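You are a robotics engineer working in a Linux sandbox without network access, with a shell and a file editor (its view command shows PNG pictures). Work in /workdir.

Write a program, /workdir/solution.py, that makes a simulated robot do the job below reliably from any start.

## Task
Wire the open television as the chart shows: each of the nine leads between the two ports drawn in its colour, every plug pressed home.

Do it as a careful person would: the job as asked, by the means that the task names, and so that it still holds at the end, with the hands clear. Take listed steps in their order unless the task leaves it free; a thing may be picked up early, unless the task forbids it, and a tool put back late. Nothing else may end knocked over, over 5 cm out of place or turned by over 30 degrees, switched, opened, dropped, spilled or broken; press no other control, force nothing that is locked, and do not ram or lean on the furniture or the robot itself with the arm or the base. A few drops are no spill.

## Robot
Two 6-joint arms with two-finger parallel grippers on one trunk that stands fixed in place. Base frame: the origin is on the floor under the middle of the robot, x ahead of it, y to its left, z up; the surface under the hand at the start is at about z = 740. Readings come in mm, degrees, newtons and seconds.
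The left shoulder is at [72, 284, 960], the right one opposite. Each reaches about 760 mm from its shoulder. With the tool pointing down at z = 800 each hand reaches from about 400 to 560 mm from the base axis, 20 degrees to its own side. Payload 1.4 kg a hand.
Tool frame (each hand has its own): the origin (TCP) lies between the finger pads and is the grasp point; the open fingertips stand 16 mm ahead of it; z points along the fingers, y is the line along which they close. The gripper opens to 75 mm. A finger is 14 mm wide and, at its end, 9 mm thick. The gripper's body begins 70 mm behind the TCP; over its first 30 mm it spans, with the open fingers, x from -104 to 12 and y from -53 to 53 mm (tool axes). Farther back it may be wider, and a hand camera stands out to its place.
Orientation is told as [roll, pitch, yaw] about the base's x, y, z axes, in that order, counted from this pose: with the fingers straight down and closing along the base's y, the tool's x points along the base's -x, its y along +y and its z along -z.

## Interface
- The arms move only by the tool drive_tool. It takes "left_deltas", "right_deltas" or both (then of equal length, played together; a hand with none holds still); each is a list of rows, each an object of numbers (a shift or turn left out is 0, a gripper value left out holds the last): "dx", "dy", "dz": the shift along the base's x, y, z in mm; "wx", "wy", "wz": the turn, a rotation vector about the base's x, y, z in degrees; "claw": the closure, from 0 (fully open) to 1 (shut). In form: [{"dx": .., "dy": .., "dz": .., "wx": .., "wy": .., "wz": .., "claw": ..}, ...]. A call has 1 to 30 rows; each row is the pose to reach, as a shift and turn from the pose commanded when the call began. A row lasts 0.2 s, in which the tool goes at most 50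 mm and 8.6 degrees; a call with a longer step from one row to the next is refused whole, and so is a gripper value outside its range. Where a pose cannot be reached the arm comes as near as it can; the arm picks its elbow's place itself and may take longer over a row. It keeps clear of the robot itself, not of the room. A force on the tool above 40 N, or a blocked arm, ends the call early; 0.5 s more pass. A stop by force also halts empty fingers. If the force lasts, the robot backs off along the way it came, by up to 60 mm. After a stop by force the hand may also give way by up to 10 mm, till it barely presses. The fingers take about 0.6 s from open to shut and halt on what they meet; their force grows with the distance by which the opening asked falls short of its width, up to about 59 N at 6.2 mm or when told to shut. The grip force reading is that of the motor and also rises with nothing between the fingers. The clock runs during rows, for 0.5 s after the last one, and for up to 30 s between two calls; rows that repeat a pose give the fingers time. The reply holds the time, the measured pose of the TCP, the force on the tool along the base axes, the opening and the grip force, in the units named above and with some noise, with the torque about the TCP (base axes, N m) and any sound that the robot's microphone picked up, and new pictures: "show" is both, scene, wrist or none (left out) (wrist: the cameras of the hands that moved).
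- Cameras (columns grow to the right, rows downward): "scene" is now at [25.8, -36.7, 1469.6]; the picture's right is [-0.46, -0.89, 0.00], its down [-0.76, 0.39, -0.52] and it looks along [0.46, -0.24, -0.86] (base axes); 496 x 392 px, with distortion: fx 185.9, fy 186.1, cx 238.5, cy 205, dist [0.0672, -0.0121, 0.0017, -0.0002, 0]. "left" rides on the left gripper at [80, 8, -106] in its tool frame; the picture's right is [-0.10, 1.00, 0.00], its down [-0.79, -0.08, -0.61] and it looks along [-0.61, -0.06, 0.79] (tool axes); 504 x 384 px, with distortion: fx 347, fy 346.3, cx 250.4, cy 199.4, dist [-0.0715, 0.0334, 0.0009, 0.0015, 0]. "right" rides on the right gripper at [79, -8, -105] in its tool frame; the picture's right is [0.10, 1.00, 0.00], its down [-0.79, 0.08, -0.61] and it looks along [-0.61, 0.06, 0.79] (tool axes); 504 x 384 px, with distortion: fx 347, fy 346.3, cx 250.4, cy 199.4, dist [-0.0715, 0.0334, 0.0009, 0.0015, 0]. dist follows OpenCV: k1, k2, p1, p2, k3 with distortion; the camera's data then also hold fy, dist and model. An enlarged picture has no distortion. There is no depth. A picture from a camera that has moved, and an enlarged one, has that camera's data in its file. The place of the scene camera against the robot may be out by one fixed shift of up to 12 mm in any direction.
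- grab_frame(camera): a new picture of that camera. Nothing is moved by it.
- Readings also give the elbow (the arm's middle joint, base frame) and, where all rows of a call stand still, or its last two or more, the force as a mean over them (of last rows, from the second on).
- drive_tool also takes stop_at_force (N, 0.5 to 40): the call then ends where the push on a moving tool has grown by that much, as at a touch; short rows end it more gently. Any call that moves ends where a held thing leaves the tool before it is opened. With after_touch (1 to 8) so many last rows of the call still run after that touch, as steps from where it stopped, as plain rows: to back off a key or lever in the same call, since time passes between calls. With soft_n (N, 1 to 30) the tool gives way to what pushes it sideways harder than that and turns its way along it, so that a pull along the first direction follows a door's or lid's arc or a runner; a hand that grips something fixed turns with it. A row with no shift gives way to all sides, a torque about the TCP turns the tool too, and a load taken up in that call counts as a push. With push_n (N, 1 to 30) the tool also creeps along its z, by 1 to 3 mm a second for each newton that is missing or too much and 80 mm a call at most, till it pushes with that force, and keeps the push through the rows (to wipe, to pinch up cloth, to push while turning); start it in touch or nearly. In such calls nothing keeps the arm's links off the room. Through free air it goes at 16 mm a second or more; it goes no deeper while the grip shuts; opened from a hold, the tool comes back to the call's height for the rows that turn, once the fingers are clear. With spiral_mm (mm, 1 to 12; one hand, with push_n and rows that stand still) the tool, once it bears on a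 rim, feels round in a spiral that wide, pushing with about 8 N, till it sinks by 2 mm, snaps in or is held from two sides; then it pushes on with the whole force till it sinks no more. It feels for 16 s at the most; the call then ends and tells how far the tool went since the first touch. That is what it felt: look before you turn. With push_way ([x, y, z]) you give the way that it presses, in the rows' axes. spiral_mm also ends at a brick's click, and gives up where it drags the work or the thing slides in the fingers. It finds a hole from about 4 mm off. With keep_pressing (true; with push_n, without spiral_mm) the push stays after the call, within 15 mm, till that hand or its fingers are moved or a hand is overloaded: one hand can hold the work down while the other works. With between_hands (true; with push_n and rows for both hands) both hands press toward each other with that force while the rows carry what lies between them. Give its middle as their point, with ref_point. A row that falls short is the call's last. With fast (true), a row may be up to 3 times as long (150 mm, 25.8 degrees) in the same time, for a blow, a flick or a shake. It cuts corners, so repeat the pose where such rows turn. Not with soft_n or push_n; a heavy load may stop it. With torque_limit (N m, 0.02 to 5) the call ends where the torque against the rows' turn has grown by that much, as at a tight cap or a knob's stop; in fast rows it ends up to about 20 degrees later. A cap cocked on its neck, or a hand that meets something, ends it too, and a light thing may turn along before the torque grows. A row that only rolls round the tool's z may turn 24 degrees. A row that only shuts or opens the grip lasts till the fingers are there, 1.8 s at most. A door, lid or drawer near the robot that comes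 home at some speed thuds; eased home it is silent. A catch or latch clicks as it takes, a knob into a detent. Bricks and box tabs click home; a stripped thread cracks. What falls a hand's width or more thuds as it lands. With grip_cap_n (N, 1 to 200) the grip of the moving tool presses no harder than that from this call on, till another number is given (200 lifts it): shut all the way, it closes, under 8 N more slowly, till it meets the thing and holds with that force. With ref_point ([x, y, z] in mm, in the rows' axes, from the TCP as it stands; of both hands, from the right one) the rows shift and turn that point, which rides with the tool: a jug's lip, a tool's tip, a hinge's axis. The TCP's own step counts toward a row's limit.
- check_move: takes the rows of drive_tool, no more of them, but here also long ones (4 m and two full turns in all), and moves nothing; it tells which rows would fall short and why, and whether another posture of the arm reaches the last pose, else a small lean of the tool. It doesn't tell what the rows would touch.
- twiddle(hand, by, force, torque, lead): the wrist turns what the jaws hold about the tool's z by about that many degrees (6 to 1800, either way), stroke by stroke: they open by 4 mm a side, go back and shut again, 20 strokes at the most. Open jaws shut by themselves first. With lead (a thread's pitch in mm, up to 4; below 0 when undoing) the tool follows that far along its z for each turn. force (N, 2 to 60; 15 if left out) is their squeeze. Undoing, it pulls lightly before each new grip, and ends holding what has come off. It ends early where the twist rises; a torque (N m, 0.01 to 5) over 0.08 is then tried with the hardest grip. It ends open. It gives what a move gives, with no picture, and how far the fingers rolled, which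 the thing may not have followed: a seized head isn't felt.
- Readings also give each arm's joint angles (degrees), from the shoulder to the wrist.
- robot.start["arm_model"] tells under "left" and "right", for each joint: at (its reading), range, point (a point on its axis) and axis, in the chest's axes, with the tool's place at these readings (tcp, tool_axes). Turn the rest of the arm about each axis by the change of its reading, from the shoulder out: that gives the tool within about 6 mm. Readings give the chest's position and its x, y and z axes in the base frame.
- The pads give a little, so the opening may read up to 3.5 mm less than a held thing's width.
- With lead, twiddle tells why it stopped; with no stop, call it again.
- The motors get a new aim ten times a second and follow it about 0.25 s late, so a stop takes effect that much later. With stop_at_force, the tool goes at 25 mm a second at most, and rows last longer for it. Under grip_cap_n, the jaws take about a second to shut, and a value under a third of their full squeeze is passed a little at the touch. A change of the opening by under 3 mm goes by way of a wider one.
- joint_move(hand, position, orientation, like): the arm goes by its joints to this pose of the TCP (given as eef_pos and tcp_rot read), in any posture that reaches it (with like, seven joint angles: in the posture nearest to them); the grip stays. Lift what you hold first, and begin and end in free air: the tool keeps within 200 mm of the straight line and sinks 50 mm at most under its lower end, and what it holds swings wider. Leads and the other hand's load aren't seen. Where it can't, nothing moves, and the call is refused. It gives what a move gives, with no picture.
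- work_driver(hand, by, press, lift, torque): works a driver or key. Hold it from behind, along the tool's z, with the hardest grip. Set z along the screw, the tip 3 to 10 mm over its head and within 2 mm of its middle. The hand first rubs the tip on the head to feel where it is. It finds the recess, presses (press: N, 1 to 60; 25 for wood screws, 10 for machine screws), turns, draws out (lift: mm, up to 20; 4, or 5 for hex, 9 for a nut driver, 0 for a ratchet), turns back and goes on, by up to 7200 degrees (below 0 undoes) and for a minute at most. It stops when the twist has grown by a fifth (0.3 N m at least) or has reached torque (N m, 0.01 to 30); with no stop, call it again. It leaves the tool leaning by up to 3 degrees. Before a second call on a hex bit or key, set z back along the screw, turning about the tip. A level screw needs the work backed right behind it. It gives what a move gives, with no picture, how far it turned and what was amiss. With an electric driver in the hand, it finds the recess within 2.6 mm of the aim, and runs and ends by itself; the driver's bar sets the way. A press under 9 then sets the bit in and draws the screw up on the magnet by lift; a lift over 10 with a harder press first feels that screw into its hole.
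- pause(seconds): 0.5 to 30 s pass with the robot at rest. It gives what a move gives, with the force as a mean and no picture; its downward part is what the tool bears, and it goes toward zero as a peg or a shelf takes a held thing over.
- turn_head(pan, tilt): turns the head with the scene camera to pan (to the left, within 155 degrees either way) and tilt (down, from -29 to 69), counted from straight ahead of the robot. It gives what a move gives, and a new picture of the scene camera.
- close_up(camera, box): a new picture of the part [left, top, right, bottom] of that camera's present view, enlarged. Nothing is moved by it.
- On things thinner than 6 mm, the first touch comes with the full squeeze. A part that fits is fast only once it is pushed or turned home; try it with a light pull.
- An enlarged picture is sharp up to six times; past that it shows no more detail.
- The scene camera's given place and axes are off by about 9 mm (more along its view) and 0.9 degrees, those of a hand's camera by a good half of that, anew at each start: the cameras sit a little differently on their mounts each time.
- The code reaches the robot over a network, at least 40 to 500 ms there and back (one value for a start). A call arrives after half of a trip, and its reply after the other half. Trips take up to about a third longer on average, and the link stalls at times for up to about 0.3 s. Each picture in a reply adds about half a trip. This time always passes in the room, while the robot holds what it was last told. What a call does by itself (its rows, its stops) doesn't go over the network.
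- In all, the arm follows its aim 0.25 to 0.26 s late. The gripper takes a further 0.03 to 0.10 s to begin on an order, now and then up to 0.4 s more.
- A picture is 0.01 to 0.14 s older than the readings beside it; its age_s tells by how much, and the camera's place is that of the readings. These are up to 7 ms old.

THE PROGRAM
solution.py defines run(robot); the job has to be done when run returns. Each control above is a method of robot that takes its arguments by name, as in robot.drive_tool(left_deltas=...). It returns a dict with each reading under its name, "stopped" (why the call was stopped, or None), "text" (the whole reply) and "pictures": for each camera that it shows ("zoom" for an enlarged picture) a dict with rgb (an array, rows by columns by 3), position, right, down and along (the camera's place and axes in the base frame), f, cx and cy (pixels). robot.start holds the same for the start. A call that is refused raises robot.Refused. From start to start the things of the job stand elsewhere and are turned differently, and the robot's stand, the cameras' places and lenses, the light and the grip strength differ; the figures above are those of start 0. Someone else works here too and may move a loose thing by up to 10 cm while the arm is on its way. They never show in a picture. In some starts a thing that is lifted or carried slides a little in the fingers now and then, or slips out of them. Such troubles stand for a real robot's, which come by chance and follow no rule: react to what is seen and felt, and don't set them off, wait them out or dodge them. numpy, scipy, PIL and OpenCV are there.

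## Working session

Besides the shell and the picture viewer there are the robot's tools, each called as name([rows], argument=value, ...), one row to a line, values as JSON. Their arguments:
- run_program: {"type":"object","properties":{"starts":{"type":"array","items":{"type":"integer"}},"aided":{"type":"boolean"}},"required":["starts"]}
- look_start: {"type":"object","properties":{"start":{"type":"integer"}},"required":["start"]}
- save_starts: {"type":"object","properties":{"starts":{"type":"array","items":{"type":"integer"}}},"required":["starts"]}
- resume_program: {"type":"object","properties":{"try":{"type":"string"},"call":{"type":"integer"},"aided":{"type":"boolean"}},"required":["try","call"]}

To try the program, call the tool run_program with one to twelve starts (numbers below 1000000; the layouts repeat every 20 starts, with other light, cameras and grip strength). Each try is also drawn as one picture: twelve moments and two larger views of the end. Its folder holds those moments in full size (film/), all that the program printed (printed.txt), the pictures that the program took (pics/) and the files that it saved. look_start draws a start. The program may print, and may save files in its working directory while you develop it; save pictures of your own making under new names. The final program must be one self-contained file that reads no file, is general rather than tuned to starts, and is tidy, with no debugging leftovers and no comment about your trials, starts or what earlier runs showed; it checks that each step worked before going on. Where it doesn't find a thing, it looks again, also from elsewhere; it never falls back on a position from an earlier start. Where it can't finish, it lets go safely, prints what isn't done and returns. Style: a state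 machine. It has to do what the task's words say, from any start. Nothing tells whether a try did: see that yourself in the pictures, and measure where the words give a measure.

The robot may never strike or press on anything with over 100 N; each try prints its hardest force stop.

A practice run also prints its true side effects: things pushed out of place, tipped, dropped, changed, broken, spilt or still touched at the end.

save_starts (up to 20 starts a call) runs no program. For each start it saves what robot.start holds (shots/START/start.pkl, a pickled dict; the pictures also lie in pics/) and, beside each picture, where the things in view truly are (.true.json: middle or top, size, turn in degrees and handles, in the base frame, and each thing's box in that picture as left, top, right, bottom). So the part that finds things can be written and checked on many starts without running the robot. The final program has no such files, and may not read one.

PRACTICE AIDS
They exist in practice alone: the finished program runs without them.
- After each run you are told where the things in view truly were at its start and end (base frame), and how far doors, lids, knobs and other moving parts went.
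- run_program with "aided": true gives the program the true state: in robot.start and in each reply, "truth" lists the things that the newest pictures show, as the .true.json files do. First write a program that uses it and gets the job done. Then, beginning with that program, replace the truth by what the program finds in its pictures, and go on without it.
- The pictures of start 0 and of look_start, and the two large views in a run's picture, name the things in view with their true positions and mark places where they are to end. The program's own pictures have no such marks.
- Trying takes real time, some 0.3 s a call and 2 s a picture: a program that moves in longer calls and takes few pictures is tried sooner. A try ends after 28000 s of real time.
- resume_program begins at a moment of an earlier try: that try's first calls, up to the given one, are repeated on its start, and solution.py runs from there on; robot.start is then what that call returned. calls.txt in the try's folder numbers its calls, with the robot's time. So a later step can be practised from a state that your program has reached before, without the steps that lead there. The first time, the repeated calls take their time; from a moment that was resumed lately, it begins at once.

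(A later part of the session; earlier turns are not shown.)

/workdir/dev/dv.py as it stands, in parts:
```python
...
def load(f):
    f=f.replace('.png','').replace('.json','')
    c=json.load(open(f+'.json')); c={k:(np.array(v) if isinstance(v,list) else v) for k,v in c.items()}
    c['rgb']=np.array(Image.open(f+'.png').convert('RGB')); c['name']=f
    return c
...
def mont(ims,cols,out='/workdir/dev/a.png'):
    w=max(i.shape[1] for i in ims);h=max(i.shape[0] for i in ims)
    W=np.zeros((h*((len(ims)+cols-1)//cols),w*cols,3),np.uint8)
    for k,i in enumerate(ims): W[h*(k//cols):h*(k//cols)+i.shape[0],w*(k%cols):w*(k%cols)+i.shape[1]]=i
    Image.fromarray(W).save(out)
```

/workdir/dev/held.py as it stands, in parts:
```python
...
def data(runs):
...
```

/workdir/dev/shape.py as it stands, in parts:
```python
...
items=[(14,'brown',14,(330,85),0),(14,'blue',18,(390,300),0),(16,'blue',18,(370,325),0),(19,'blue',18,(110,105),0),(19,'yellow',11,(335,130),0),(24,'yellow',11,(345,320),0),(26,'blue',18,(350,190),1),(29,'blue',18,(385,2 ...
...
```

```bash
cd /workdir/dev; cat p4_hand.py p5_arm.py ecommon.py; cat mk.sh v.sh all.py
```

```text
# ---------------------------------------------------------------- the hand and the arm's reach

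DOWN = np.diag([-1.0, 1.0, -1.0])  # the tool's axes with the fingers straight down
SIDES = {"left": 1, "right": -1}
OPENING = 75.0
FINGERTIP = 16.0
FINGER = np.array([  # the corners of a finger as it shows, in the tool frame, y counted from its inner face
    (6.75, 0, 13.2), (6.75, 2.25, 13.2), (7.2, 6.7, -13.7), (7.9, 21.4, -50.6), (-7.3, 0, 13.2), (-44.3, 0, -38.1),
    (-7.3, 2.25, 13.2), (6.4, 23, -60), (6.4, 0, -60), (-60, 0, -60), (-60, 10, -60), (7.2, 0, -13.7),
])
PALM = lattice([-104, 14], [-62, 62], [-100, -60])
HAND_BALLS = np.array([(0, 0, 8, 8), (81, 8, -117, 24), (-3, 48, -42, 20), (-3, -48, -42, 20), (-71, 0, -54, 62)], float)
PLATE_MIDDLE, PLATE_HALF = np.array([50, 0, 830]), np.array([110, 432, 20])
JOINT_LOW = np.array([-148, -88, 13.8, -88, 2, -118.0])
JOINT_HIGH = np.array([173, 118, 175, 88, 178, 118.0])


def finger(side, opening):
    return (FINGER + [0, opening / 2, 0]) * [1, side, 1]


def finger_edges(opening):
    edges = Edges()
    for side in (-1, 1):
        tip, outer, knee, shoulder, back, rear = finger(side, opening)[:6]
        edges.line(outer, knee, (0, side, 0), BLACK, 3, 1.5)
        edges.line(knee, knee + 0.75 * (shoulder - knee), (0, side, 0), BLACK, 4, 3)
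        edges.line(tip, outer, (1, 0, 1), BLACK, 0.55)
        edges.line(back, back + 0.6 * (rear - back), (0, -side, 0), BLACK, 5, 2)
    return edges.done()


def find_mount(pic, tool, opening):
    """The hand camera's pose in the tool frame, from where the open fingers show in its picture."""
    edges = finger_edges(opening)
    shifts = lattice(span(16, 1), span(10, 1), span(17, 1))
    best = shifts[score_shifts(pic, tool, edges, shifts @ tool[:3, :3].T, 1.5).argmax()]
    T, share, _ = fit_edges(pic, tool @ pose(best), edges, (4, 4, 4, 0.4, 0.4, 0.4), (3, 2, 2))
    return inv(T) @ pic.T, share


def joints_for(hand, T):
    """The six joint angles that give the tool this pose in the base frame, or None."""
    s, R = SIDES[hand], T[:3, :3]
    wrist = T[:3, 3] - 166.3 * R[:, 2] - 44 * R[:, 0] - [60, 300 * s, 960]
    yaw = heading(wrist)
    z = rz(-yaw) @ R[:, 2]
    pitch, lean = np.degrees(np.arctan2(-z[0], -z[2])), np.degrees(np.arcsin(np.clip(z[1], -1, 1)))
    roll = heading((rx(-lean) @ ry(-pitch) @ rz(-yaw) @ R @ DOWN)[:, 0])
    joint = rz(-yaw) @ wrist + ry(pitch) @ [0, 0, 74] - [20, 0, 0]
    upper, fore = 264, np.hypot(245, 60)
    cosine = (joint @ joint - upper ** 2 - fore ** 2) / (2 * upper * fore)
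    if abs(cosine) > 1:
        return None
    bend = np.arccos(cosine)
    shoulder = np.degrees(np.arctan2(joint[0], joint[2]) - np.arctan2(fore * np.sin(bend), upper + fore * cosine))
    elbow = np.degrees(bend + np.arctan2(60, 245))
    return np.array([-s * yaw, shoulder, elbow, pitch - shoulder - elbow + 180, 90 + s * lean, s * roll])


def joint_margin(hand, T):
    """How many degrees the joint nearest to its end has left at this pose."""
    q = joints_for(hand, T)
    return -90.0 if q is None else float(np.minimum(q - JOINT_LOW, JOINT_HIGH - q).min())


def pose_at(hand, q):
    """The tool's pose in the base frame at these joint angles."""
    s = SIDES[hand]
    yaw, pitch = rz(-s * q[0]), ry(q[1] + q[2] + q[3] - 180)
    R = yaw @ pitch @ rx(s * (q[4] - 90)) @ rz(s * q[5]) @ DOWN
    wrist = [20, 0, 0] + ry(q[1]) @ ([0, 0, 264] + ry(q[2]) @ [-60, 0, 245]) - pitch @ [0, 0, 74]
    return pose(yaw @ wrist + [60, 300 * s, 960] + 166.3 * R[:, 2] + 44 * R[:, 0], R)


def clearance(hand, T):
    """How far the hand keeps from the robot's own base plate and from the foot of its arm."""
    centres = apply(T, HAND_BALLS[:, :3] * [1, SIDES[hand], 1])
    plate = norm(np.maximum(abs(centres - PLATE_MIDDLE) - PLATE_HALF, 0))
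    foot = np.hypot(np.maximum(norm(abs(centres[:, :2] - [60, 0]) - [0, 300]) - 58, 0), np.maximum(centres[:, 2] - 1000, 0))
    return float((np.minimum(plate, foot) - HAND_BALLS[:, 3]).min())


# ---------------------------------------------------------------- moving and looking

DEAD_BAND = np.array([0.25, -0.45, 0.45, -0.35, 0.32, 0.32])  # how far friction holds each joint off its aim
SHAKE = np.array([2.6, -2.3, 2.0, -1.7, 1.4, -1.1, 0.8, -0.5, 0.2, 0])


class Rig:
    """The robot, its latest readings, and the pose of its base in the set's frame."""

    def __init__(self, robot):
        self.robot, self.reply, self.base = robot, robot.start, np.eye(4)
        self.arms = {name: Arm(self, name) for name in SIDES}

    def call(self, control, **arguments):
        reply = getattr(self.robot, control)(**arguments)
        if "clock" in reply:
            self.reply = reply
        return reply

    def picture(self, camera, box=None):
        """A new picture, enlarged if a box is given, with its camera as the robot reads it."""
        if box is None:
            return Picture(self.call("grab_frame", camera=camera)["pictures"][camera])
        return Picture(self.call("close_up", camera=camera, box=[int(round(v)) for v in box])["pictures"]["zoom"])


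def box_round(pic, points, most=6.0):
    """The part of a picture, in its proportions, that holds these points."""
    uv = pic.project(points)
    low, high = uv.min(0), uv.max(0)
    half = pic.size / 2 * np.clip(((high - low) / pic.size).max(), 1 / most, 1)
    centre = np.clip((low + high) / 2, half, pic.size - half)
    return np.r_[centre - half, centre + half]


class Arm:
    """One arm. Its poses are in the set's frame: the readings, corrected by what its camera saw last."""

    def __init__(self, rig, name):
        self.rig, self.name = rig, name
        self.shift, self.tilt = np.zeros(3), np.eye(3)
        self.aim = self.read()
        self.camera = Picture(rig.reply["pictures"][name])
        self.told_mount = inv(self.read()) @ self.camera.T
        self.mount, self.mount_share = find_mount(self.camera, self.read(), self.get("grip_width"))

    def get(self, reading):
        return np.array(self.rig.reply[f"{self.name}_{reading}"], float)

    def read(self):
        return pose(self.get("eef_pos"), Rotation.from_euler("xyz", self.get("tcp_rot"), degrees=True).as_matrix() @ DOWN)

    def corrected(self, read):
        return self.rig.base @ pose(read[:3, 3] + self.shift, self.tilt @ read[:3, :3])

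    def as_read(self, T):
        T = inv(self.rig.base) @ T
        return pose(T[:3, 3] - self.shift, self.tilt.T @ T[:3, :3])

    def tool(self):
        return self.corrected(self.read())

    def look(self, points=None):
        """A picture of the hand's camera, enlarged round the points if any are given, with the hand masked."""
        self.camera.T = self.tool() @ self.mount
        pic = self.rig.picture(self.name, None if points is None else box_round(self.camera, points))
        tool = self.corrected(pic.T @ inv(self.told_mount))
        pic.T = tool @ self.mount
        for side in (-1, 1):
            pic.hide(apply(tool, finger(side, self.get("grip_width"))), int(pic.f[0] / 170))
        pic.hide(apply(tool, PALM))
        return pic

    def correct(self, motion):
        """Takes it that the tool's true pose is this motion of the one believed so far."""
        true, read = inv(self.rig.base) @ motion @ self.tool(), self.read()
        self.shift, self.tilt = true[:3, 3] - read[:3, 3], true[:3, :3] @ read[:3, :3].T

    def sight_set(self, held=None):
        """Corrects the readings by a picture of the set. Gives the picture, or None if the set didn't fit."""
        pic = self.look()
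        if held is not None:
            pic.hide(apply(self.tool() @ held, plug_parts(18)[0]), 2)
        T, share, doubt = locate_set(pic, np.eye(4))
        log("sight", show(inv(self.tool()) @ inv(T) @ self.tool()), round(share, 2), doubt)
        if share < 0.6:
            return None
        self.correct(inv(T))
        pic.T = inv(T) @ pic.T
        return pic

    def joints(self, T):
        return joints_for(self.name, self.as_read(T))

    def room(self, T):
        """How well the arm reaches a pose: below zero it is too near a joint's end or the robot's own body."""
        T = self.as_read(T)
        return min(joint_margin(self.name, T) - 3, (clearance(self.name, T) - 10) / 2)

    def follow(self, track, opening=None, **options):
        """Commands one row for each pose, given as the arm reads it. Gives the text of the replies."""
        text = ""
        for first in range(0, len(track), 30):
            batch = track[first:first + 30]
            steps = [np.r_[T[:3, 3] - self.aim[:3, 3], turn_of(T[:3, :3] @ self.aim[:3, :3].T)] for T in batch]
            rows = [dict(zip(("dx", "dy", "dz", "wx", "wy", "wz"), map(float, step))) for step in steps]
            if opening is not None:
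                rows[0]["claw"] = 1 - opening / OPENING
            reply = self.rig.call("drive_tool", **{f"{self.name}_deltas": rows}, **options)
            self.aim, text = batch[-1], text + reply["text"]
            log("  drive", self, len(rows), options, reply)
            if reply["stopped"] or "out of reach" in reply["text"]:
                self.aim = self.read()
                break
        return text

    def track(self, goals, pace):
        """The way through the poses with all joints turning evenly, in steps of so many mm at most."""
        track, last = [], self.aim
        for goal in map(self.as_read, goals):
            a, b = joints_for(self.name, last), joints_for(self.name, goal)

            def between(k):
                if a is None or b is None:
                    spin = turn_of(goal[:3, :3] @ last[:3, :3].T)
                    return pose((1 - k) * last[:3, 3] + k * goal[:3, 3], turn(k * spin) @ last[:3, :3])
                return pose_at(self.name, (1 - k) * a + k * b)

            steps = [inv(between(k)) @ between(k + 0.1) for k in np.arange(10) / 10]
            count = int(10 * max(max(norm(T[:3, 3]) / pace, norm(turn_of(T[:3, :3])) / 7.5) for T in steps)) + 1
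            track += [between(k / count) for k in range(1, count + 1)]
            last = goal
        return track

    def move(self, *goals, pace=40.0, **options):
        return self.follow(self.track(goals, pace), **options)

    def shaken(self, read, strength):
        q = joints_for(self.name, read)
        return read if q is None else pose_at(self.name, q + strength * DEAD_BAND)

    def settle(self, goal, tolerance=1.0, tries=3, pace=20.0, **options):
        """Goes to a pose in free air and works the joints' friction off by a dying shake. Gives the miss."""
        for _ in range(tries):
            track = self.track([goal], pace)
            self.follow(track + [self.shaken(track[-1], s) for s in SHAKE], **options)
            miss = self.read()[:3, 3] - self.aim[:3, 3]
            self.aim = pose(miss * (1 if norm(miss) > 2.5 else 0.5)) @ self.aim
            spin = turn_of(self.read()[:3, :3] @ self.aim[:3, :3].T)
            self.aim[:3, :3] = turn(spin * (1 if norm(spin) > 1 else 0.5)) @ self.aim[:3, :3]
            if norm(miss) < tolerance:
                break
        return norm(miss)

    def grip(self, opening, force=None):
        self.follow([self.aim], opening, **({} if force is None else {"grip_cap_n": force}))
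        return self.get("grip_width")

import pickle
def setup(robot):
    rig=Rig(robot);L,R=rig.arms['left'],rig.arms['right']
    L.move(pose([300,250,1000],DOWN),pose([100,580,1000],DOWN))
    rig.call('turn_head',pan=-5,tilt=62)
    pic=rig.picture('scene')
    T,share,d=locate_set(pic,pose([270,-20,788]),reach=120,yaws=span(12,3),spread=(20,20,10,1,1,5))
    log('set',show(T),share);rig.base=inv(T)
    return rig,L,R
_call=Rig.call
def call(self,control,**k):
    self.calls=getattr(self,'calls',0)+1
    self.last=_call(self,control,**k);return self.last
Rig.call=call
def trs(rig,col): return [(t['centre'],t['yaw'],t['tilt']) for t in rig.last.get('truth',[]) if t['name']==col+' plug']
def held_truth(arm,col):
    ts=trs(arm.rig,col);p=arm.read()[:3,3]
    return min(ts,key=lambda t:norm(t[0]-p)) if ts else None
def true_plug(rig,things,col,i=0):
    t=sorted([t for t in things if t['name']==col+' plug'],key=lambda t:t['centre'][0])[i];a=rz(t['yaw'])@[0,-1 if i==0 else 1,0]
    return rig.base@pose(np.array(t['centre'])+12*a,rz(heading(-a))@ry(-90))
DATA=[]
def zoomhand(arm,col,w,tag='',H=None):
    pic=arm.look(apply(arm.tool(),lattice([-20,16],[-16,16],[0,38])))
    t=held_truth(arm,col)
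    DATA.append(dict(n=arm.rig.calls,tag=tag,col=col,w=w,H=H,mount=arm.mount,tool=arm.tool(),base=arm.rig.base,truth=t,opening=float(arm.get('grip_width')),rgb=pic.rgb,f=pic.f,c=pic.c))
    pickle.dump(DATA,open('data.pkl','wb'));log('   zoom',arm.rig.calls,tag,t)
    return t
def pick(arm,P,col,w,lean=25,force=2,u=5,side=0,flip=False):
    def grasp(P):
        a=unit(P[:3,2]*[1,1,0]);R=rz(heading(a if flip else -a))@ry(-lean if flip else lean)@DOWN
        return pose(apply(P,[0,side,-15.5])-u*a-[0,0,4.5],R)@pose([-7.3 if flip else 7.3,0,-FINGERTIP])
    arm.move(pose([0,0,110])@grasp(P),pose([0,0,50])@grasp(P),opening=w+8)
    for h,reach in ((50,30),(18,6)):
        pic=arm.look(apply(P,lattice([0],[-reach-12,reach+12],[-24-reach,reach])))
        G=[pose(P[:3,3],rz(a)@P[:3,:3]) for a in (-6,0,6)]
        P,sh,d=fit_plug(pic,G,lattice(span(reach,1.5),span(reach,1.5),[-8,0,8] if h>20 else [0]),col,w,(10,10,10,3,3,3))
        log('plug',P[:3,3],heading(P[:3,2]),round(sh,2))
        arm.settle(pose([0,0,18 if h>20 else 10])@grasp(P),2)
    arm.move(pose([0,0,-5])@grasp(P),pace=5)
    for k in range(3):
        assert arm.grip(0,force)>5
        if arm.get('grip_force')<4: break
        arm.grip(w+5)
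    T=arm.tool();low=apply(T,lattice([-7.3,7.3],[0],[16]))[:,2].min()
    a=unit(P[:3,2]*[1,1,0]);c=apply(P,[0,0,-12]);log('floor by touch',low,'by sight',c[2]-4.5);c[2]=low+4.5
    H=inv(T)@pose(c+12*a,rz(heading(-a))@ry(-90))
    al=np.degrees(np.arctan2(H[0,2],H[2,2]));H=pose(H[:3,3]*[1,0,1],ry(al));log('H',show(H))
    zoomhand(arm,col,w,'picked',H)
    arm.move(pose([0,0,40])@T)
    return H
def alpha(H): return np.degrees(np.arctan2(H[0,2],H[2,2]))
RP=16.5
def turned(H,a):
    c=apply(H,[0,0,-RP]);return pose(c,ry(a))@pose([0,0,RP])
def pivot(arm,H,col,w,S,lean,end=0,force=2,ztip=-6.5,zoom=False):
    Rm=ry(lean)@DOWN;c=apply(H,[0,0,-RP]);th=alpha(H)+lean;s=np.sign(th-end)
    def centre(t):
        t=np.radians(s*t);return S+[s*(6.5+2.5*np.cos(t)+(RP-1)*np.sin(t)),0,ztip+RP*np.cos(t)]
    def at(p): return pose(p-Rm@c,Rm)
    arm.move(at(centre(th)+[4*s,0,35]));arm.sight_set(H)
    arm.settle(at(centre(th)+[4*s,0,0]),1.2)
    ts=np.linspace(th,end,30);arc=np.array([centre(t) for t in ts]);lead=6
    now=th
    for k in range(12):
        nxt=end if abs(now-end)<14 else now-14*s
        arm.move(at(centre(nxt)-[lead*s,0,0]),pace=2.5)
        p=apply(arm.tool(),c);new=ts[np.argmin(abs(arc[:,0]-p[0]))]
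        t=zoomhand(arm,col,w,'pivot') if zoom else held_truth(arm,col)
        log('     piv',round(nxt),'lead',round(lead,1),'geom',round(new),p-centre(new),'true',t and t[2])
        if abs(new-end)<5: break
        lead+=np.clip(0.7*s*(p[0]-centre(nxt)[0]),0,4) if abs(now-new)<9 else 0
        now=new
    T=arm.tool();arm.move(pose([4*s,0,2])@T,pose([4*s,0,16])@T,pace=8);arm.grip(0,200)
    return turned(H,new-lean)
def insert(arm,H,S,gap=3):
    G=pose(S,DOWN)@inv(H);assert arm.room(G)>0
    arm.move(pose([0,0,12])@G);arm.sight_set(H)
    arm.settle(pose([0,0,gap])@G,0.8,4)
    tr=[arm.shaken(arm.as_read(pose([0,0,gap-0.7*(k+1)])@G),1.4*(-1)**k) for k in range(28)]
    t=arm.follow(tr+[arm.as_read(pose([0,0,gap-19.6])@G)])
    log('  tip',apply(arm.tool()@H,[0,0,0])-S,'snap' in t)
    return G,t
#!/bin/bash
cd /workdir/dev; cat p[0-8]_*.py "$@" > ../solution.py; python -c "import ast;ast.parse(open('../solution.py').read())"
#!/bin/bash
# v.sh run cols scale pics...
cd /workdir; d=$(ls -d runs/$1*); cols=$2; sc=$3; shift 3
python - $d $cols $sc "$@" <<'P'
import sys,glob
from PIL import Image,ImageDraw
d,cols,sc=sys.argv[1],int(sys.argv[2]),float(sys.argv[3]);al=sorted(glob.glob(d+'/pics/*.png'));fs=[]
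for a in sys.argv[4:]:
    if a.startswith('t'): fs+=al[-int(a[1:]):]
    elif '-' in a: lo,hi=map(int,a.split('-'));fs+=[f for f in al if lo<=int(f.split('/')[-1].split('_')[0])<=hi]
    else: fs+=[f for f in al if int(f.split('/')[-1].split('_')[0])==int(a)]
w,h=int(504*sc),int(384*sc);W=Image.new('RGB',(w*cols,h*((len(fs)+cols-1)//cols)))
for i,f in enumerate(fs):
    im=Image.open(f).convert('RGB').resize((w,h),Image.LANCZOS);ImageDraw.Draw(im).text((3,3),f.split('/')[-1][:-4],fill='red');W.paste(im,(w*(i%cols),h*(i//cols)))
W.save('dev/a.png')
P
import glob,os
for _f in sorted(glob.glob(os.path.dirname(os.path.abspath(__file__))+'/p[0-8]_*.py')): exec(compile(open(_f).read(),_f,'exec'))
from dv import load,mont,pickle,rpy2R,json
np.set_printoptions(precision=2,suppress=True,linewidth=170)
def show(T): return np.r_[T[:3,3],turn_of(T[:3,:3])].round(2)
def dots(pic,P,k=1,col=(255,0,0),im=None):
    im=cv2.resize(pic.rgb,None,fx=k,fy=k,interpolation=cv2.INTER_CUBIC) if im is None else im
    for u in pic.project(P): cv2.circle(im,tuple(((u+.5)*k*16-8).astype(int)),12,col,-1,cv2.LINE_AA,4)
    return im
```

View /workdir/start0/pics/000_scene.png

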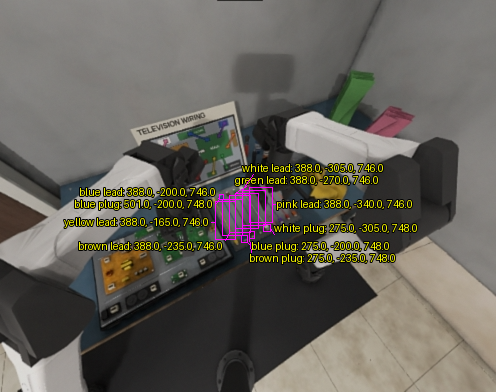

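```bash
cd /workdir; ls runs shots; ls runs/026*; ls runs/026*/pics | head -50; cat dev/e17.py dev/e18.py dev/held.py dev/shape.py dev/zv.py dev/dv.py; python - <<'E'
import pickle,numpy as np
np.set_printoptions(precision=1,suppress=True)
L=pickle.load(open('dev/layouts.pkl','rb'))
for k,v in L.items(): print(k,[ (np.round(x[:3,3],0),round(float(np.degrees(np.arctan2(x[1,0],x[0,0]))),1)) if hasattr(x,'shape') and x.shape==(4,4) else x for x in v])
E
```

```text
runs:
002_start1
003_start0
004_start0
005_start0
006_start0
007_start0
008_start0
009_start0
010_start0
011_start0
012_start0
013_start0
014_start0
015_start0
016_start0
017_start0
018_start0
018_start2
018_start3
019_start0
020_start11
021_start11
022_start11
023_start11
024_start11
025_start0
026_start0

shots:
0
1
10
11
12
13
14
15
16
17
18
19
2
3
4
5
6
7
8
9
calls.txt
film
film.png
log.txt
pics
printed.txt
solution.py
000_left.json
000_left.png
000_right.json
000_right.png
000_scene.json
000_scene.png
003_scene.json
003_scene.png
004_scene.json
004_scene.png
006_right.json
006_right.png
009_zoom.json
009_zoom.png
011_zoom.json
011_zoom.png
014_zoom.json
014_zoom.png
016_zoom.json
016_zoom.png
019_zoom.json
019_zoom.png
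021_zoom.json
021_zoom.png
024_zoom.json
024_zoom.png
026_zoom.json
026_zoom.png
029_zoom.json
029_zoom.png
031_zoom.json
031_zoom.png
def run(robot):
    rig,L,R=setup(robot);things=robot.start['truth']
    R.move(pose([100,0,110],DOWN));R.sight_set()
    for col,w,lean,plean,S,force in (('yellow',11,25,-10,(70,52),2),('blue',18,15,-12,(168,58),2),('brown',14,10,-5,(104,-36),1),('green',11,10,-10,(70,6),1)):
        log('LEAD',col)
        S=np.r_[S,0.]
        H=pick(R,true_plug(rig,things,col),col,w,lean,force,side=-2*(col=='yellow'))
        R.move(pose([30,-120,120],ry(-10)@DOWN),pose(S+[10,0,55],ry(plean)@DOWN));R.sight_set(H)
        H=pivot(R,H,col,w,S,plean,force=force,zoom=True)
        t=zoomhand(R,col,w,'after',H)
        if t[2]>20: R.move(pose([-30,-300-10*w,30],DOWN));R.grip(30);continue
        G,t=insert(R,H,S)
        zoomhand(R,col,w,'inserted',H)
        R.move(pose([0,0,-26])@G,pace=3);zoomhand(R,col,w,'pressed',H)
        R.move(pose([0,0,-8])@G);R.grip(w+10);R.move(pose([0,0,30])@G,pose([0,0,90])@G);R.look()
    R.move(pose([-100,-400,150],DOWN));rig.picture('scene',(130,150,370,290))
def run(robot):
    rig,L,R=setup(robot);things=robot.start['truth']
    R.move(pose([100,0,110],DOWN));R.sight_set()
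    D=[]
    for col,i,views in (('blue',0,((0,0),(0,25),(70,0),(90,-25))),('yellow',0,((0,10),(90,0),(90,-25))),('blue',1,((0,-20),(0,-35),(90,-25))),('orange',0,((-90,-25),(0,0)))):
        P=true_plug(rig,things,col,i)
        for yaw,lean in views:
            Rm=rz(yaw)@ry(lean)@DOWN;c=apply(P,[0,0,-12])
            G=pose(c-Rm@[-5,0,42],Rm)
            if R.room(G)<0: log('skip',col,yaw,lean);continue
            R.move(pose([0,0,60])@R.tool(),pose([0,0,60])@G,G)
            pic=R.look(apply(P,lattice([0],[-22,22],[-46,22])));D.append((col,i,P,pic.rgb,pic.T,pic.f,pic.c))
    pickle.dump(D,open('data.pkl','wb'))
from all import *
import glob,time,sys
def mk(d):
    T=d['mount'];pic=Picture(dict(rgb=d['rgb'],right=T[:3,0],down=T[:3,1],along=T[:3,2],position=T[:3,3],f=d['f'][0],fy=d['f'][1],cx=d['c'][0],cy=d['c'][1]))
    for side in (-1,1): pic.hide(finger(side,d['opening']),int(pic.f[0]/400))
    return pic
def data(runs):
    for r in runs:
        for d in pickle.load(open(glob.glob(f'../runs/{r}*/data.pkl')[0],'rb')):
            t=d['truth']
            if isinstance(t,list): t=t[0] if t else None
            if t is None or d['opening']>20 or d['opening']<6: continue
            lean=np.degrees(np.arctan2(-d['tool'][0,2],-d['tool'][2,2]))
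            d['alpha']=t[2]-lean;d['run']=r;d['lean']=lean;d['tilt']=t[2]
            yield d
def crop(pic,P,txt):
    im=dots(pic,P)[:330,130:370].copy();cv2.putText(im,txt,(5,320),0,0.55,(255,0,0),2);return im
if __name__=='__main__':
    ims=[]
    for d in data(['021','025']):
        if d['alpha']>60 or (d['run']=='021' and d['n'] not in (36,38,40,45,47,54,71,88,90,103,105)): continue
        pic=mk(d);c=np.array([-1.5,0,12.3]);t=time.time()
        G=[pose(c,ry(a))@pose([0,0,16.5]) for a in d['alpha']+7+span(24,6)]
        H,sh,dd=fit_plug(pic,G,lattice(span(3,.75),[-1,0,1],[0])@ry(-33).T,d['col'],d['w'],(2,1,2,1.5,12,1.5))
        al=np.degrees(np.arctan2(H[0,2],H[2,2]))
        print(d['run'],d['n'],d['col'],'true %.0f est %.0f'%(d['alpha'],al),apply(H,[0,0,-16.5]),H[:3,3],round(sh,2),dd[[0,2,4]],round(time.time()-t,1))
        ims.append(crop(pic,apply(H,plug_edges(pic,H,d['col'],d['w'])[:,:3]),'%d %.0f/%.0f'%(d['n'],d['alpha'],al)))
    mont(ims,8)
from all import *
import all as A
from scipy.optimize import least_squares
G=globals()
names='bev cx cy c0 c1 tx ty tl tcx tcz tcy back hx'.split()
p0=np.array([.7,.3,.3,22,23.3,2.5,1.5,7,.8,1.2,.8,24,4.5])
def parts(width,p):
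    bev,cx,cy,c0,c1,tx,ty,tl,tcx,tcz,tcy,back,x=p;y=width/2
    body=np.vstack([slab(x-bev,y-bev,-tl),slab(x,y,-tl-bev,bev),slab(x,y,bev-back,bev),slab(x-bev,y-bev,-back)])
    collar=np.vstack([slab(x+cx,y+cy,-c0,.3),slab(x+cx,y+cy,-c1,.3)])
    tongue=np.vstack([slab(tx,y-ty,-tl),slab(tx,y-ty,-tcz),slab(tx-tcx,y-ty-tcy,0)])
    return body,collar,tongue
items=[(14,'brown',14,(330,85),0),(14,'blue',18,(390,300),0),(16,'blue',18,(370,325),0),(19,'blue',18,(110,105),0),(19,'yellow',11,(335,130),0),(24,'yellow',11,(345,320),0),(26,'blue',18,(350,190),1),(29,'blue',18,(385,250),1),(21,'blue',18,(400,115),0),(24,'blue',18,(395,185),0)]
import cv2
V=[]
for n,col,w,uv,far in items:
    pic=Picture(load(f'../runs/026_start0/pics/{n:03d}_zoom.png'))
    c=pic.on_plane([uv],np.eye(4),748)[0];R=rz(180*far)@ry(-90)
    T,sh,d=fit_plug(pic,[pose(c,rz(a)@R)@pose([0,0,13]) for a in (-4,0,4)],lattice(span(6,.7),span(6,.7),[-10,0,10]),col,w,(10,10,10,4,4,4))
    print(n,col,sh,show(T));V.append([pic,col,w,T])
def sdist(pic,T,w,p,pts):
    ds=[]
    for part in parts(w,p):
        h=cv2.convexHull(pic.project(apply(T,part)).astype(np.float32))
        ds.append([cv2.pointPolygonTest(h,tuple(map(float,u)),True) for u in pts])
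    return np.array(ds)
p=p0.copy()
for it in range(3):
    A.plug_edges.__globals__['plug_parts']=lambda w:parts(w,p)
    obs=[]
    for pic,col,w,T in V:
        e=plug_edges(pic,T,col,w,0.5);uv,nr=edge_pixels(pic,T,e);ok=pic.inside(uv,6)
        m,s=seek_edges(pic,uv,nr,e[:,9:],6-it);ok&=s>0.1
        obs.append(((uv+m[:,None]*nr)[ok],e[ok,2]>-p[7]+.01))
    def res(x):
        out=[(x[:13]-p0)*np.r_[np.ones(11)*.5,30,.5]]
        for k,((pic,col,w,T),(pts,tong)) in enumerate(zip(V,obs)):
            dx=x[13+6*k:19+6*k];D=sdist(pic,T@nudge(dx,np.array([0,0,-12.])),w,x[:13],pts)
            out+=[np.where(tong,D[2],D[:2].max(0)),dx[3:]*.5]
        return np.concatenate(out)
    def jac(x):
        r=res(x);return np.stack([(res(x+0.03*e)-r)/0.03 for e in np.eye(len(x))],1)
    r=least_squares(res,np.r_[p,np.zeros(6*len(V))],jac,loss='soft_l1',f_scale=.7,max_nfev=8)
    p=r.x[:13]
    for k,v in enumerate(V): v[3]=v[3]@nudge(r.x[13+6*k:19+6*k],np.array([0,0,-12.]))
    print(dict(zip(names,p.round(2).tolist())),np.median(abs(r.fun)))
ims=[]
for pic,col,w,T in V:
    u=pic.project(apply(T,[0,0,-12]));im=dots(pic,apply(T,plug_edges(pic,T,col,w)[:,:3]),2)
    im=np.pad(im,((240,240),(240,240),(0,0)));x,y=(2*u).astype(int)+240;ims.append(im[y-200:y+200,x-200:x+200]);print(col,apply(T,[0,0,-12]))
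mont(ims,5)
from all import *
import sys,glob
D=pickle.load(open(glob.glob(f'../runs/{sys.argv[1]}*/data.pkl')[0],'rb'))
ns=[]
for a in sys.argv[2:]:
    lo,hi=(a.split('-')*2)[:2] if '-' not in a else a.split('-');ns+=range(int(lo),int(hi)+1)
ims=[]
for d in D:
    if d['n'] in ns:
        im=d['rgb'][:330,130:370].copy();cv2.putText(im,f"{d['n']} {d['tag']} {d['truth'] and d['truth'][2]}",(5,320),0,0.6,(255,0,0),2);ims.append(im)
mont(ims,8)
from lib import *
import json,glob
from PIL import Image
def load(f):
    f=f.replace('.png','').replace('.json','')
    c=json.load(open(f+'.json')); c={k:(np.array(v) if isinstance(v,list) else v) for k,v in c.items()}
    c['rgb']=np.array(Image.open(f+'.png').convert('RGB')); c['name']=f
    return c
def rays(c,uv):
    uv=np.asarray(uv,float).reshape(-1,2)
    xy=(uv-[c['cx'],c['cy']])/[c['f'],c.get('fy',c['f'])]
    if 'dist' in c: xy=cv2.undistortPointsIter(xy[:,None],np.eye(3),np.array(c['dist'],float),None,None,(3,30,1e-8))[:,0]
    return xy[:,:1]*c['right']+xy[:,1:]*c['down']+c['along']
def onz(c,uv,z):
    d=rays(c,uv); return c['position']+d*((z-c['position'][2])/d[:,2:])
def mont(ims,cols,out='/workdir/dev/a.png'):
    w=max(i.shape[1] for i in ims);h=max(i.shape[0] for i in ims)
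    W=np.zeros((h*((len(ims)+cols-1)//cols),w*cols,3),np.uint8)
    for k,i in enumerate(ims): W[h*(k//cols):h*(k//cols)+i.shape[0],w*(k%cols):w*(k%cols)+i.shape[1]]=i
    Image.fromarray(W).save(out)
0 [(array([266., -33., 789.]), 4.5), (array([ 388., -165.,  746.]), 0.0)]
1 [(array([243., 260., 789.]), 47.6), (array([417., 184., 746.]), 44.8)]
2 [(array([333., -36., 789.]), 3.0), (array([ 391., -218.,  746.]), -3.9)]
3 [(array([259.,  24., 789.]), -1.0), (array([ 382., -165.,  746.]), 4.2)]
4 [(array([236., -53., 789.]), 2.3), (array([ 350., -215.,  746.]), -1.6)]
5 [(array([285.,  -5., 789.]), 7.2), (array([ 407., -176.,  746.]), -3.3)]
6 [(array([199., 325., 789.]), 44.4), (array([356., 264., 746.]), 44.8)]
7 [(array([243., -69., 789.]), 7.0), (array([ 346., -215.,  746.]), -1.3)]
8 [(array([263., 270., 789.]), 44.3), (array([453., 223., 746.]), 46.8)]
9 [(array([208., -35., 789.]), -1.1), (array([ 338., -165.,  746.]), 0.0)]
10 [(array([245., 216., 789.]), 51.0), (array([462., 158., 746.]), 44.8)]
11 [(array([298., -45., 789.]), -1.2), (array([ 401., -225.,  746.]), -6.9)]
12 [(array([282.,  23., 789.]), -0.3), (array([ 393., -123.,  746.]), -3.3)]
13 [(array([205.,  -6., 789.]), -6.4), (array([ 340., -167.,  746.]), 0.0)]
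14 [(array([240.,  12., 789.]), 4.4), (array([ 336., -171.,  746.]), 1.0)]
15 [(array([295., 293., 789.]), 47.1), (array([456., 228., 746.]), 51.3)]
16 [(array([176., 278., 789.]), 39.0), (array([448., 197., 746.]), 41.5)]
17 [(array([248.,   0., 789.]), 7.0), (array([ 334., -169.,  746.]), 2.6)]
18 [(array([248.,  37., 789.]), 5.9), (array([ 347., -130.,  746.]), -3.9)]
19 [(array([236.,  67., 789.]), 2.1), (array([ 338., -115.,  746.]), 0.0)]
```

```bash
cd /workdir/dev; ./v.sh 026 3 1.0 3-9; cp a.png b.png; python - <<'E'
from all import *
ims=[load(f'../shots/{k}/pics/000_scene.png')['rgb'] if os.path.exists(f'../shots/{k}/pics/000_scene.png') else None for k in (1,6,8,10,15,16)]
print([i is None for i in ims]); 
import glob;print(glob.glob('../shots/1/*'),glob.glob('../shots/1/pics/*'))
if ims[0] is not None: mont(ims,3)
E
```

```text
[False, False, False, False, False, False]
['../shots/1/start.pkl', '../shots/1/pics'] ['../shots/1/pics/000_scene.png', '../shots/1/pics/000_left.json', '../shots/1/pics/000_left.png', '../shots/1/pics/000_scene.json', '../shots/1/pics/000_scene.true.json', '../shots/1/pics/000_right.true.json', '../shots/1/pics/000_right.png', '../shots/1/pics/000_left.true.json', '../shots/1/pics/000_right.json']
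```

View /workdir/dev/b.png

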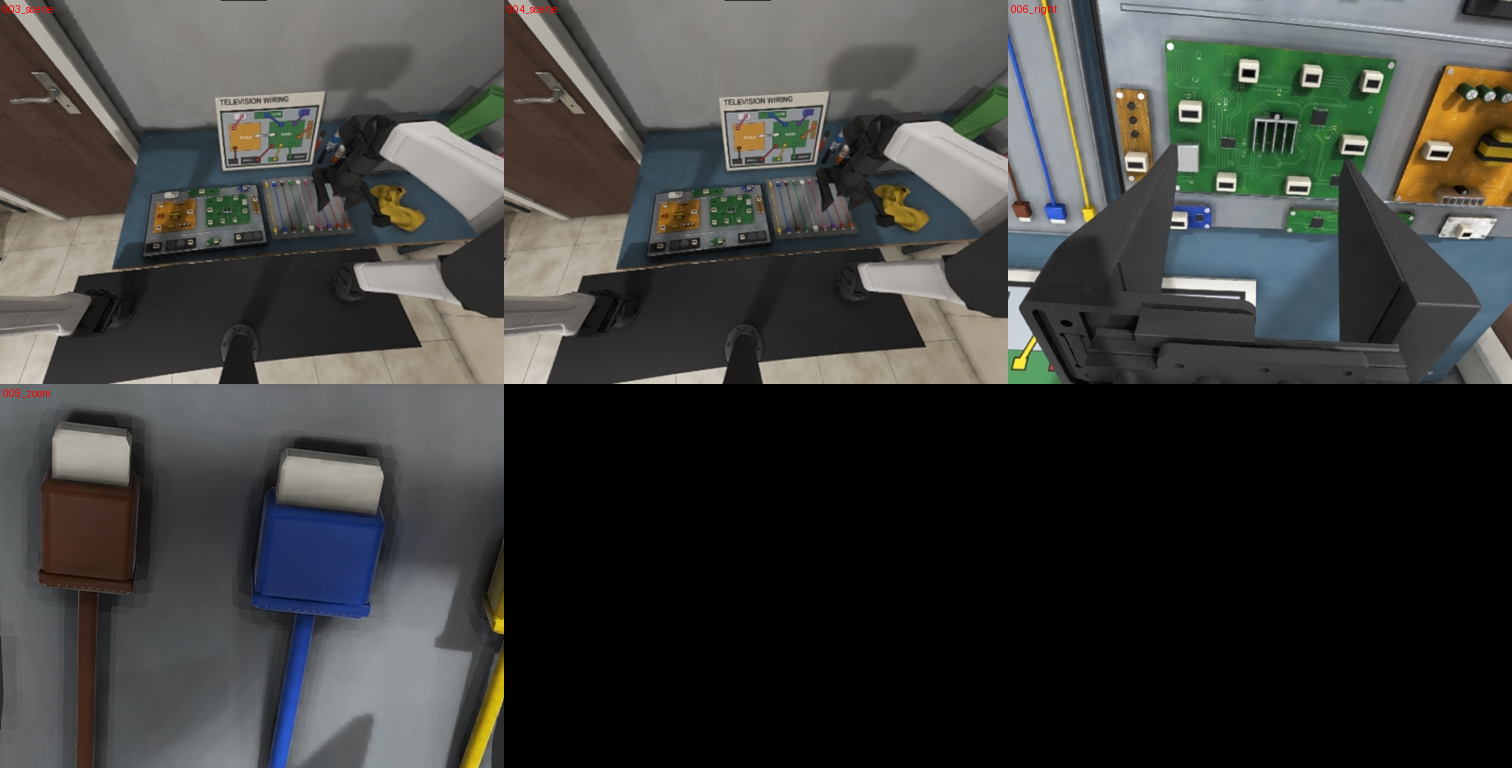

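View /workdir/dev/a.png

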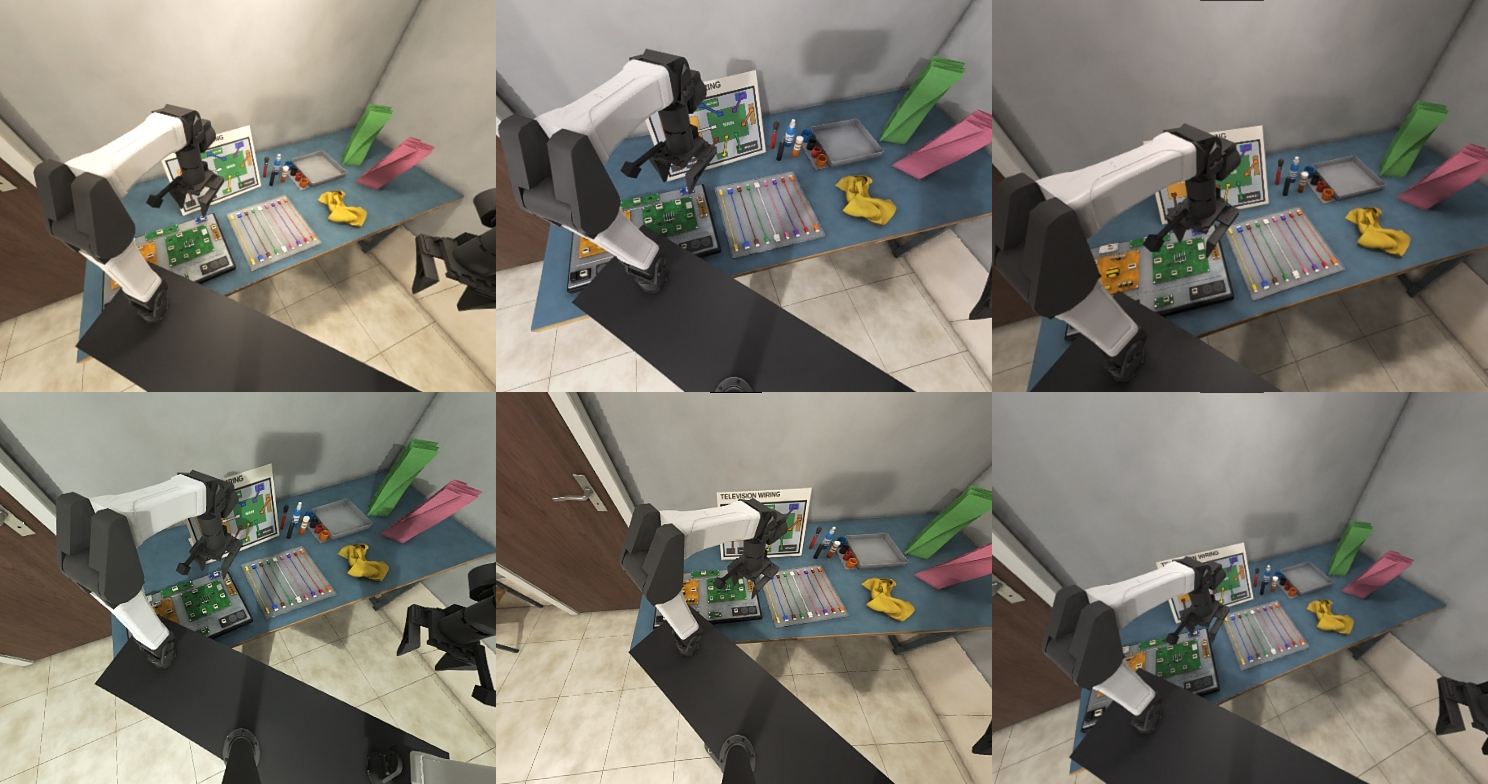

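```bash
cd /workdir/dev; python - <<'E'
from held import *
ims=[]
for d in data(['019','021','025']):
    print(d['run'],d['n'],d['tag'],d['col'],round(d['alpha']),round(d['lean']),d['f'],end=' | ')
sel=[('021',36),('021',40),('021',47),('021',88),('021',103),('021',105)]
ds=list(data(['021','025']))
D=[d for d in ds if (d['run'],d['n']) in sel]+[d for d in ds if d['run']=='025'][::3][:6]
for d in D:
    im=d['rgb'][:,90:410].copy();cv2.putText(im,f"{d['run']} {d['n']} a={d['alpha']:.0f}",(5,370),0,0.6,(255,0,0),2);ims.append(im)
mont(ims,6)
E
```

```text
Traceback (most recent call last):
  File "<stdin>", line 4, in <module>
KeyError: 'tag'
```

View /workdir/dev/a.png

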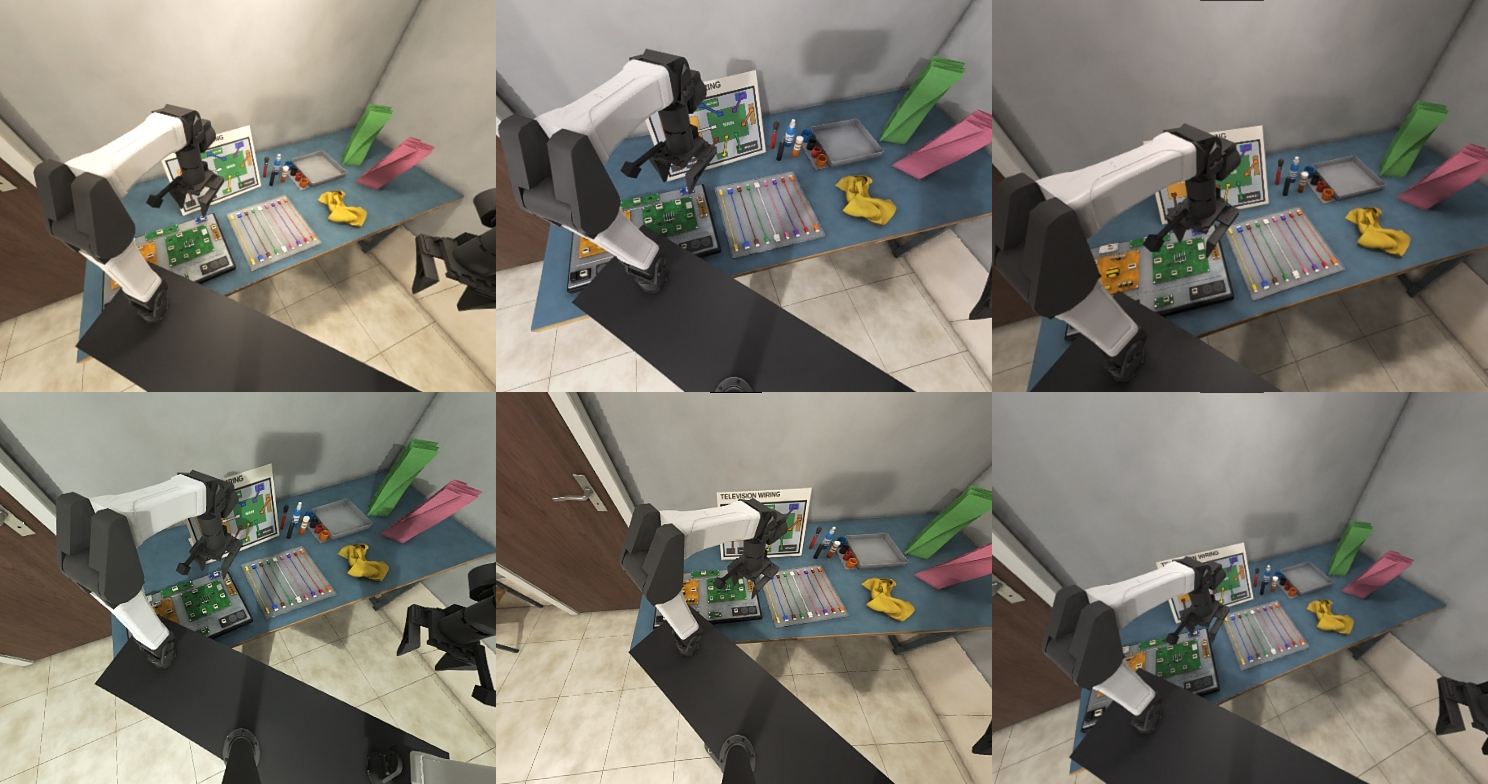

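```bash
cd /workdir/dev; python - <<'E'
from held import *
ims=[]
sel=[('021',36),('021',40),('021',47),('021',88),('021',103),('021',105)]
ds=list(data(['021','025']))
print(len(ds),ds[0]['f'])
D=[d for d in ds if (d['run'],d['n']) in sel]+[d for d in ds if d['run']=='025'][::3][:6]
for d in D:
    im=d['rgb'][:,100:400].copy();cv2.putText(im,f"{d['run']} {d['n']} a={d['alpha']:.0f}",(5,370),0,0.6,(255,0,0),2);ims.append(im)
mont(ims,6)
E
```

```text
72 [1085.9 1085.9]
```

View /workdir/dev/a.png

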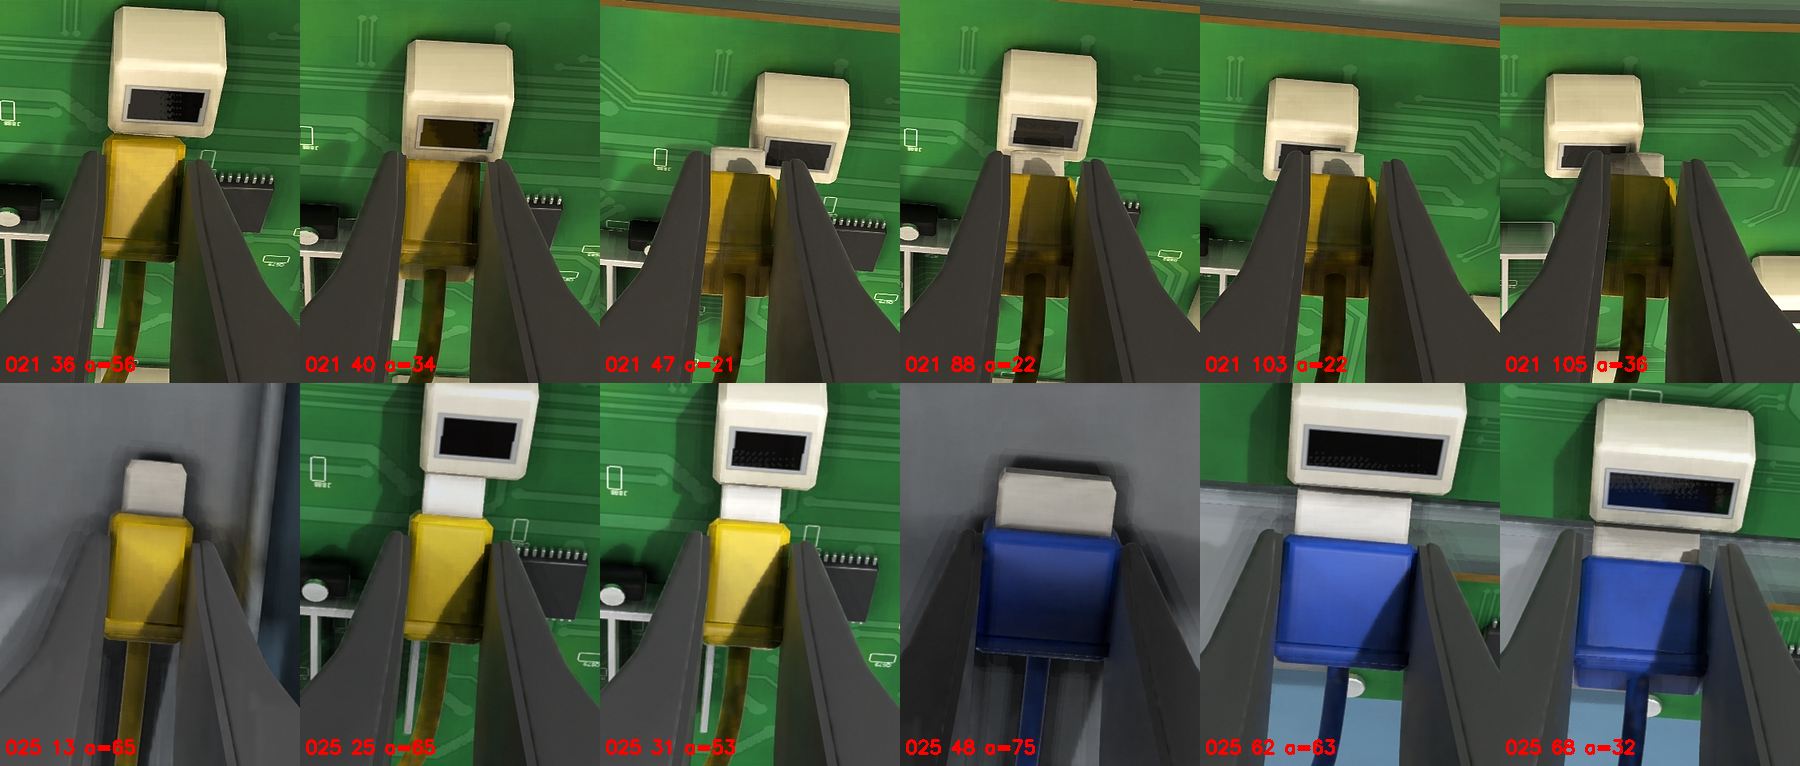

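```bash
cd /workdir; ls runs/021*/film runs/021*/pics | tr '\n' ' ' | cut -c1-1500; grep -n "snap\|pop" runs/021*/log.txt | cut -c1-120
```

```text
runs/021_start11/film: 00_0s.png 01_7s.png 02_14s.png 03_32s.png 04_44s.png 05_55s.png 06_68s.png 07_81s.png 08_95s.png 09_120s.png 10_145s.png 11_158s.png  runs/021_start11/pics: 000_left.json 000_left.png 000_right.json 000_right.png 000_scene.json 000_scene.png 003_scene.json 003_scene.png 004_scene.json 004_scene.png 006_right.json 006_right.png 009_zoom.json 009_zoom.png 011_zoom.json 011_zoom.png 017_zoom.json 017_zoom.png 021_right.json 021_right.png 023_right.json 023_right.png 024_zoom.json 024_zoom.png 029_zoom.json 029_zoom.png 031_zoom.json 031_zoom.png 034_zoom.json 034_zoom.png 036_zoom.json 036_zoom.png 038_zoom.json 038_zoom.png 041_zoom.json 041_zoom.png 043_zoom.json 043_zoom.png 045_zoom.json 045_zoom.png 048_zoom.json 048_zoom.png 050_right.json 050_right.png 053_zoom.json 053_zoom.png 056_zoom.json 056_zoom.png 058_right.json 058_right.png 064_zoom.json 064_zoom.png 067_zoom.json 067_zoom.png 069_zoom.json 069_zoom.png 071_zoom.json 071_zoom.png 074_zoom.json 074_zoom.png 076_zoom.json 076_zoom.png 078_right.json 078_right.png 084_zoom.json 084_zoom.png 087_zoom.json 087_zoom.png 089_zoom.json 089_zoom.png 091_zoom.json 091_zoom.png 094_zoom.json 094_zoom.png 096_zoom.json 096_zoom.png 099_right.json 099_right.png 104_zoom.json 104_zoom.png 107_zoom.json 107_zoom.png 109_zoom.json 109_zoom.png 111_zoom.json 111_zoom.png 114_zoom.json 114_zoom.png 116_zoom.json 116_zoom.png 118_right.json 118_right.png 122_zoom.json 122_zoom.png 125_zoom.json 125_zoom.png 
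59:  #55 r t=68 n=2 [ 56.3  51.3  21.9   0.3 -18.8   0.3] F [ 0.3  0.3 -1.7] w 9.7 53.5 the right tool went since the fi
73:  #67 r t=80 n=1 [ 53.1  47.9  35.   -0.5 -17.5  -0.1] F [ 1.   0.7 -1.9] w 9.7 53.5 heard: pop
78:  #72 r t=89 n=2 [ 55.6  51.5  21.9   0.4 -18.2   0.2] F [ 2.   1.8 -0.5] w 9.7 53.3 the right tool went since the fi
92:  #84 r t=102 n=1 [ 57.6  52.9  37.    0.1 -18.   -0.1] F [-0.8 -1.5 -1. ] w 9.7 53.8 heard: pop
```

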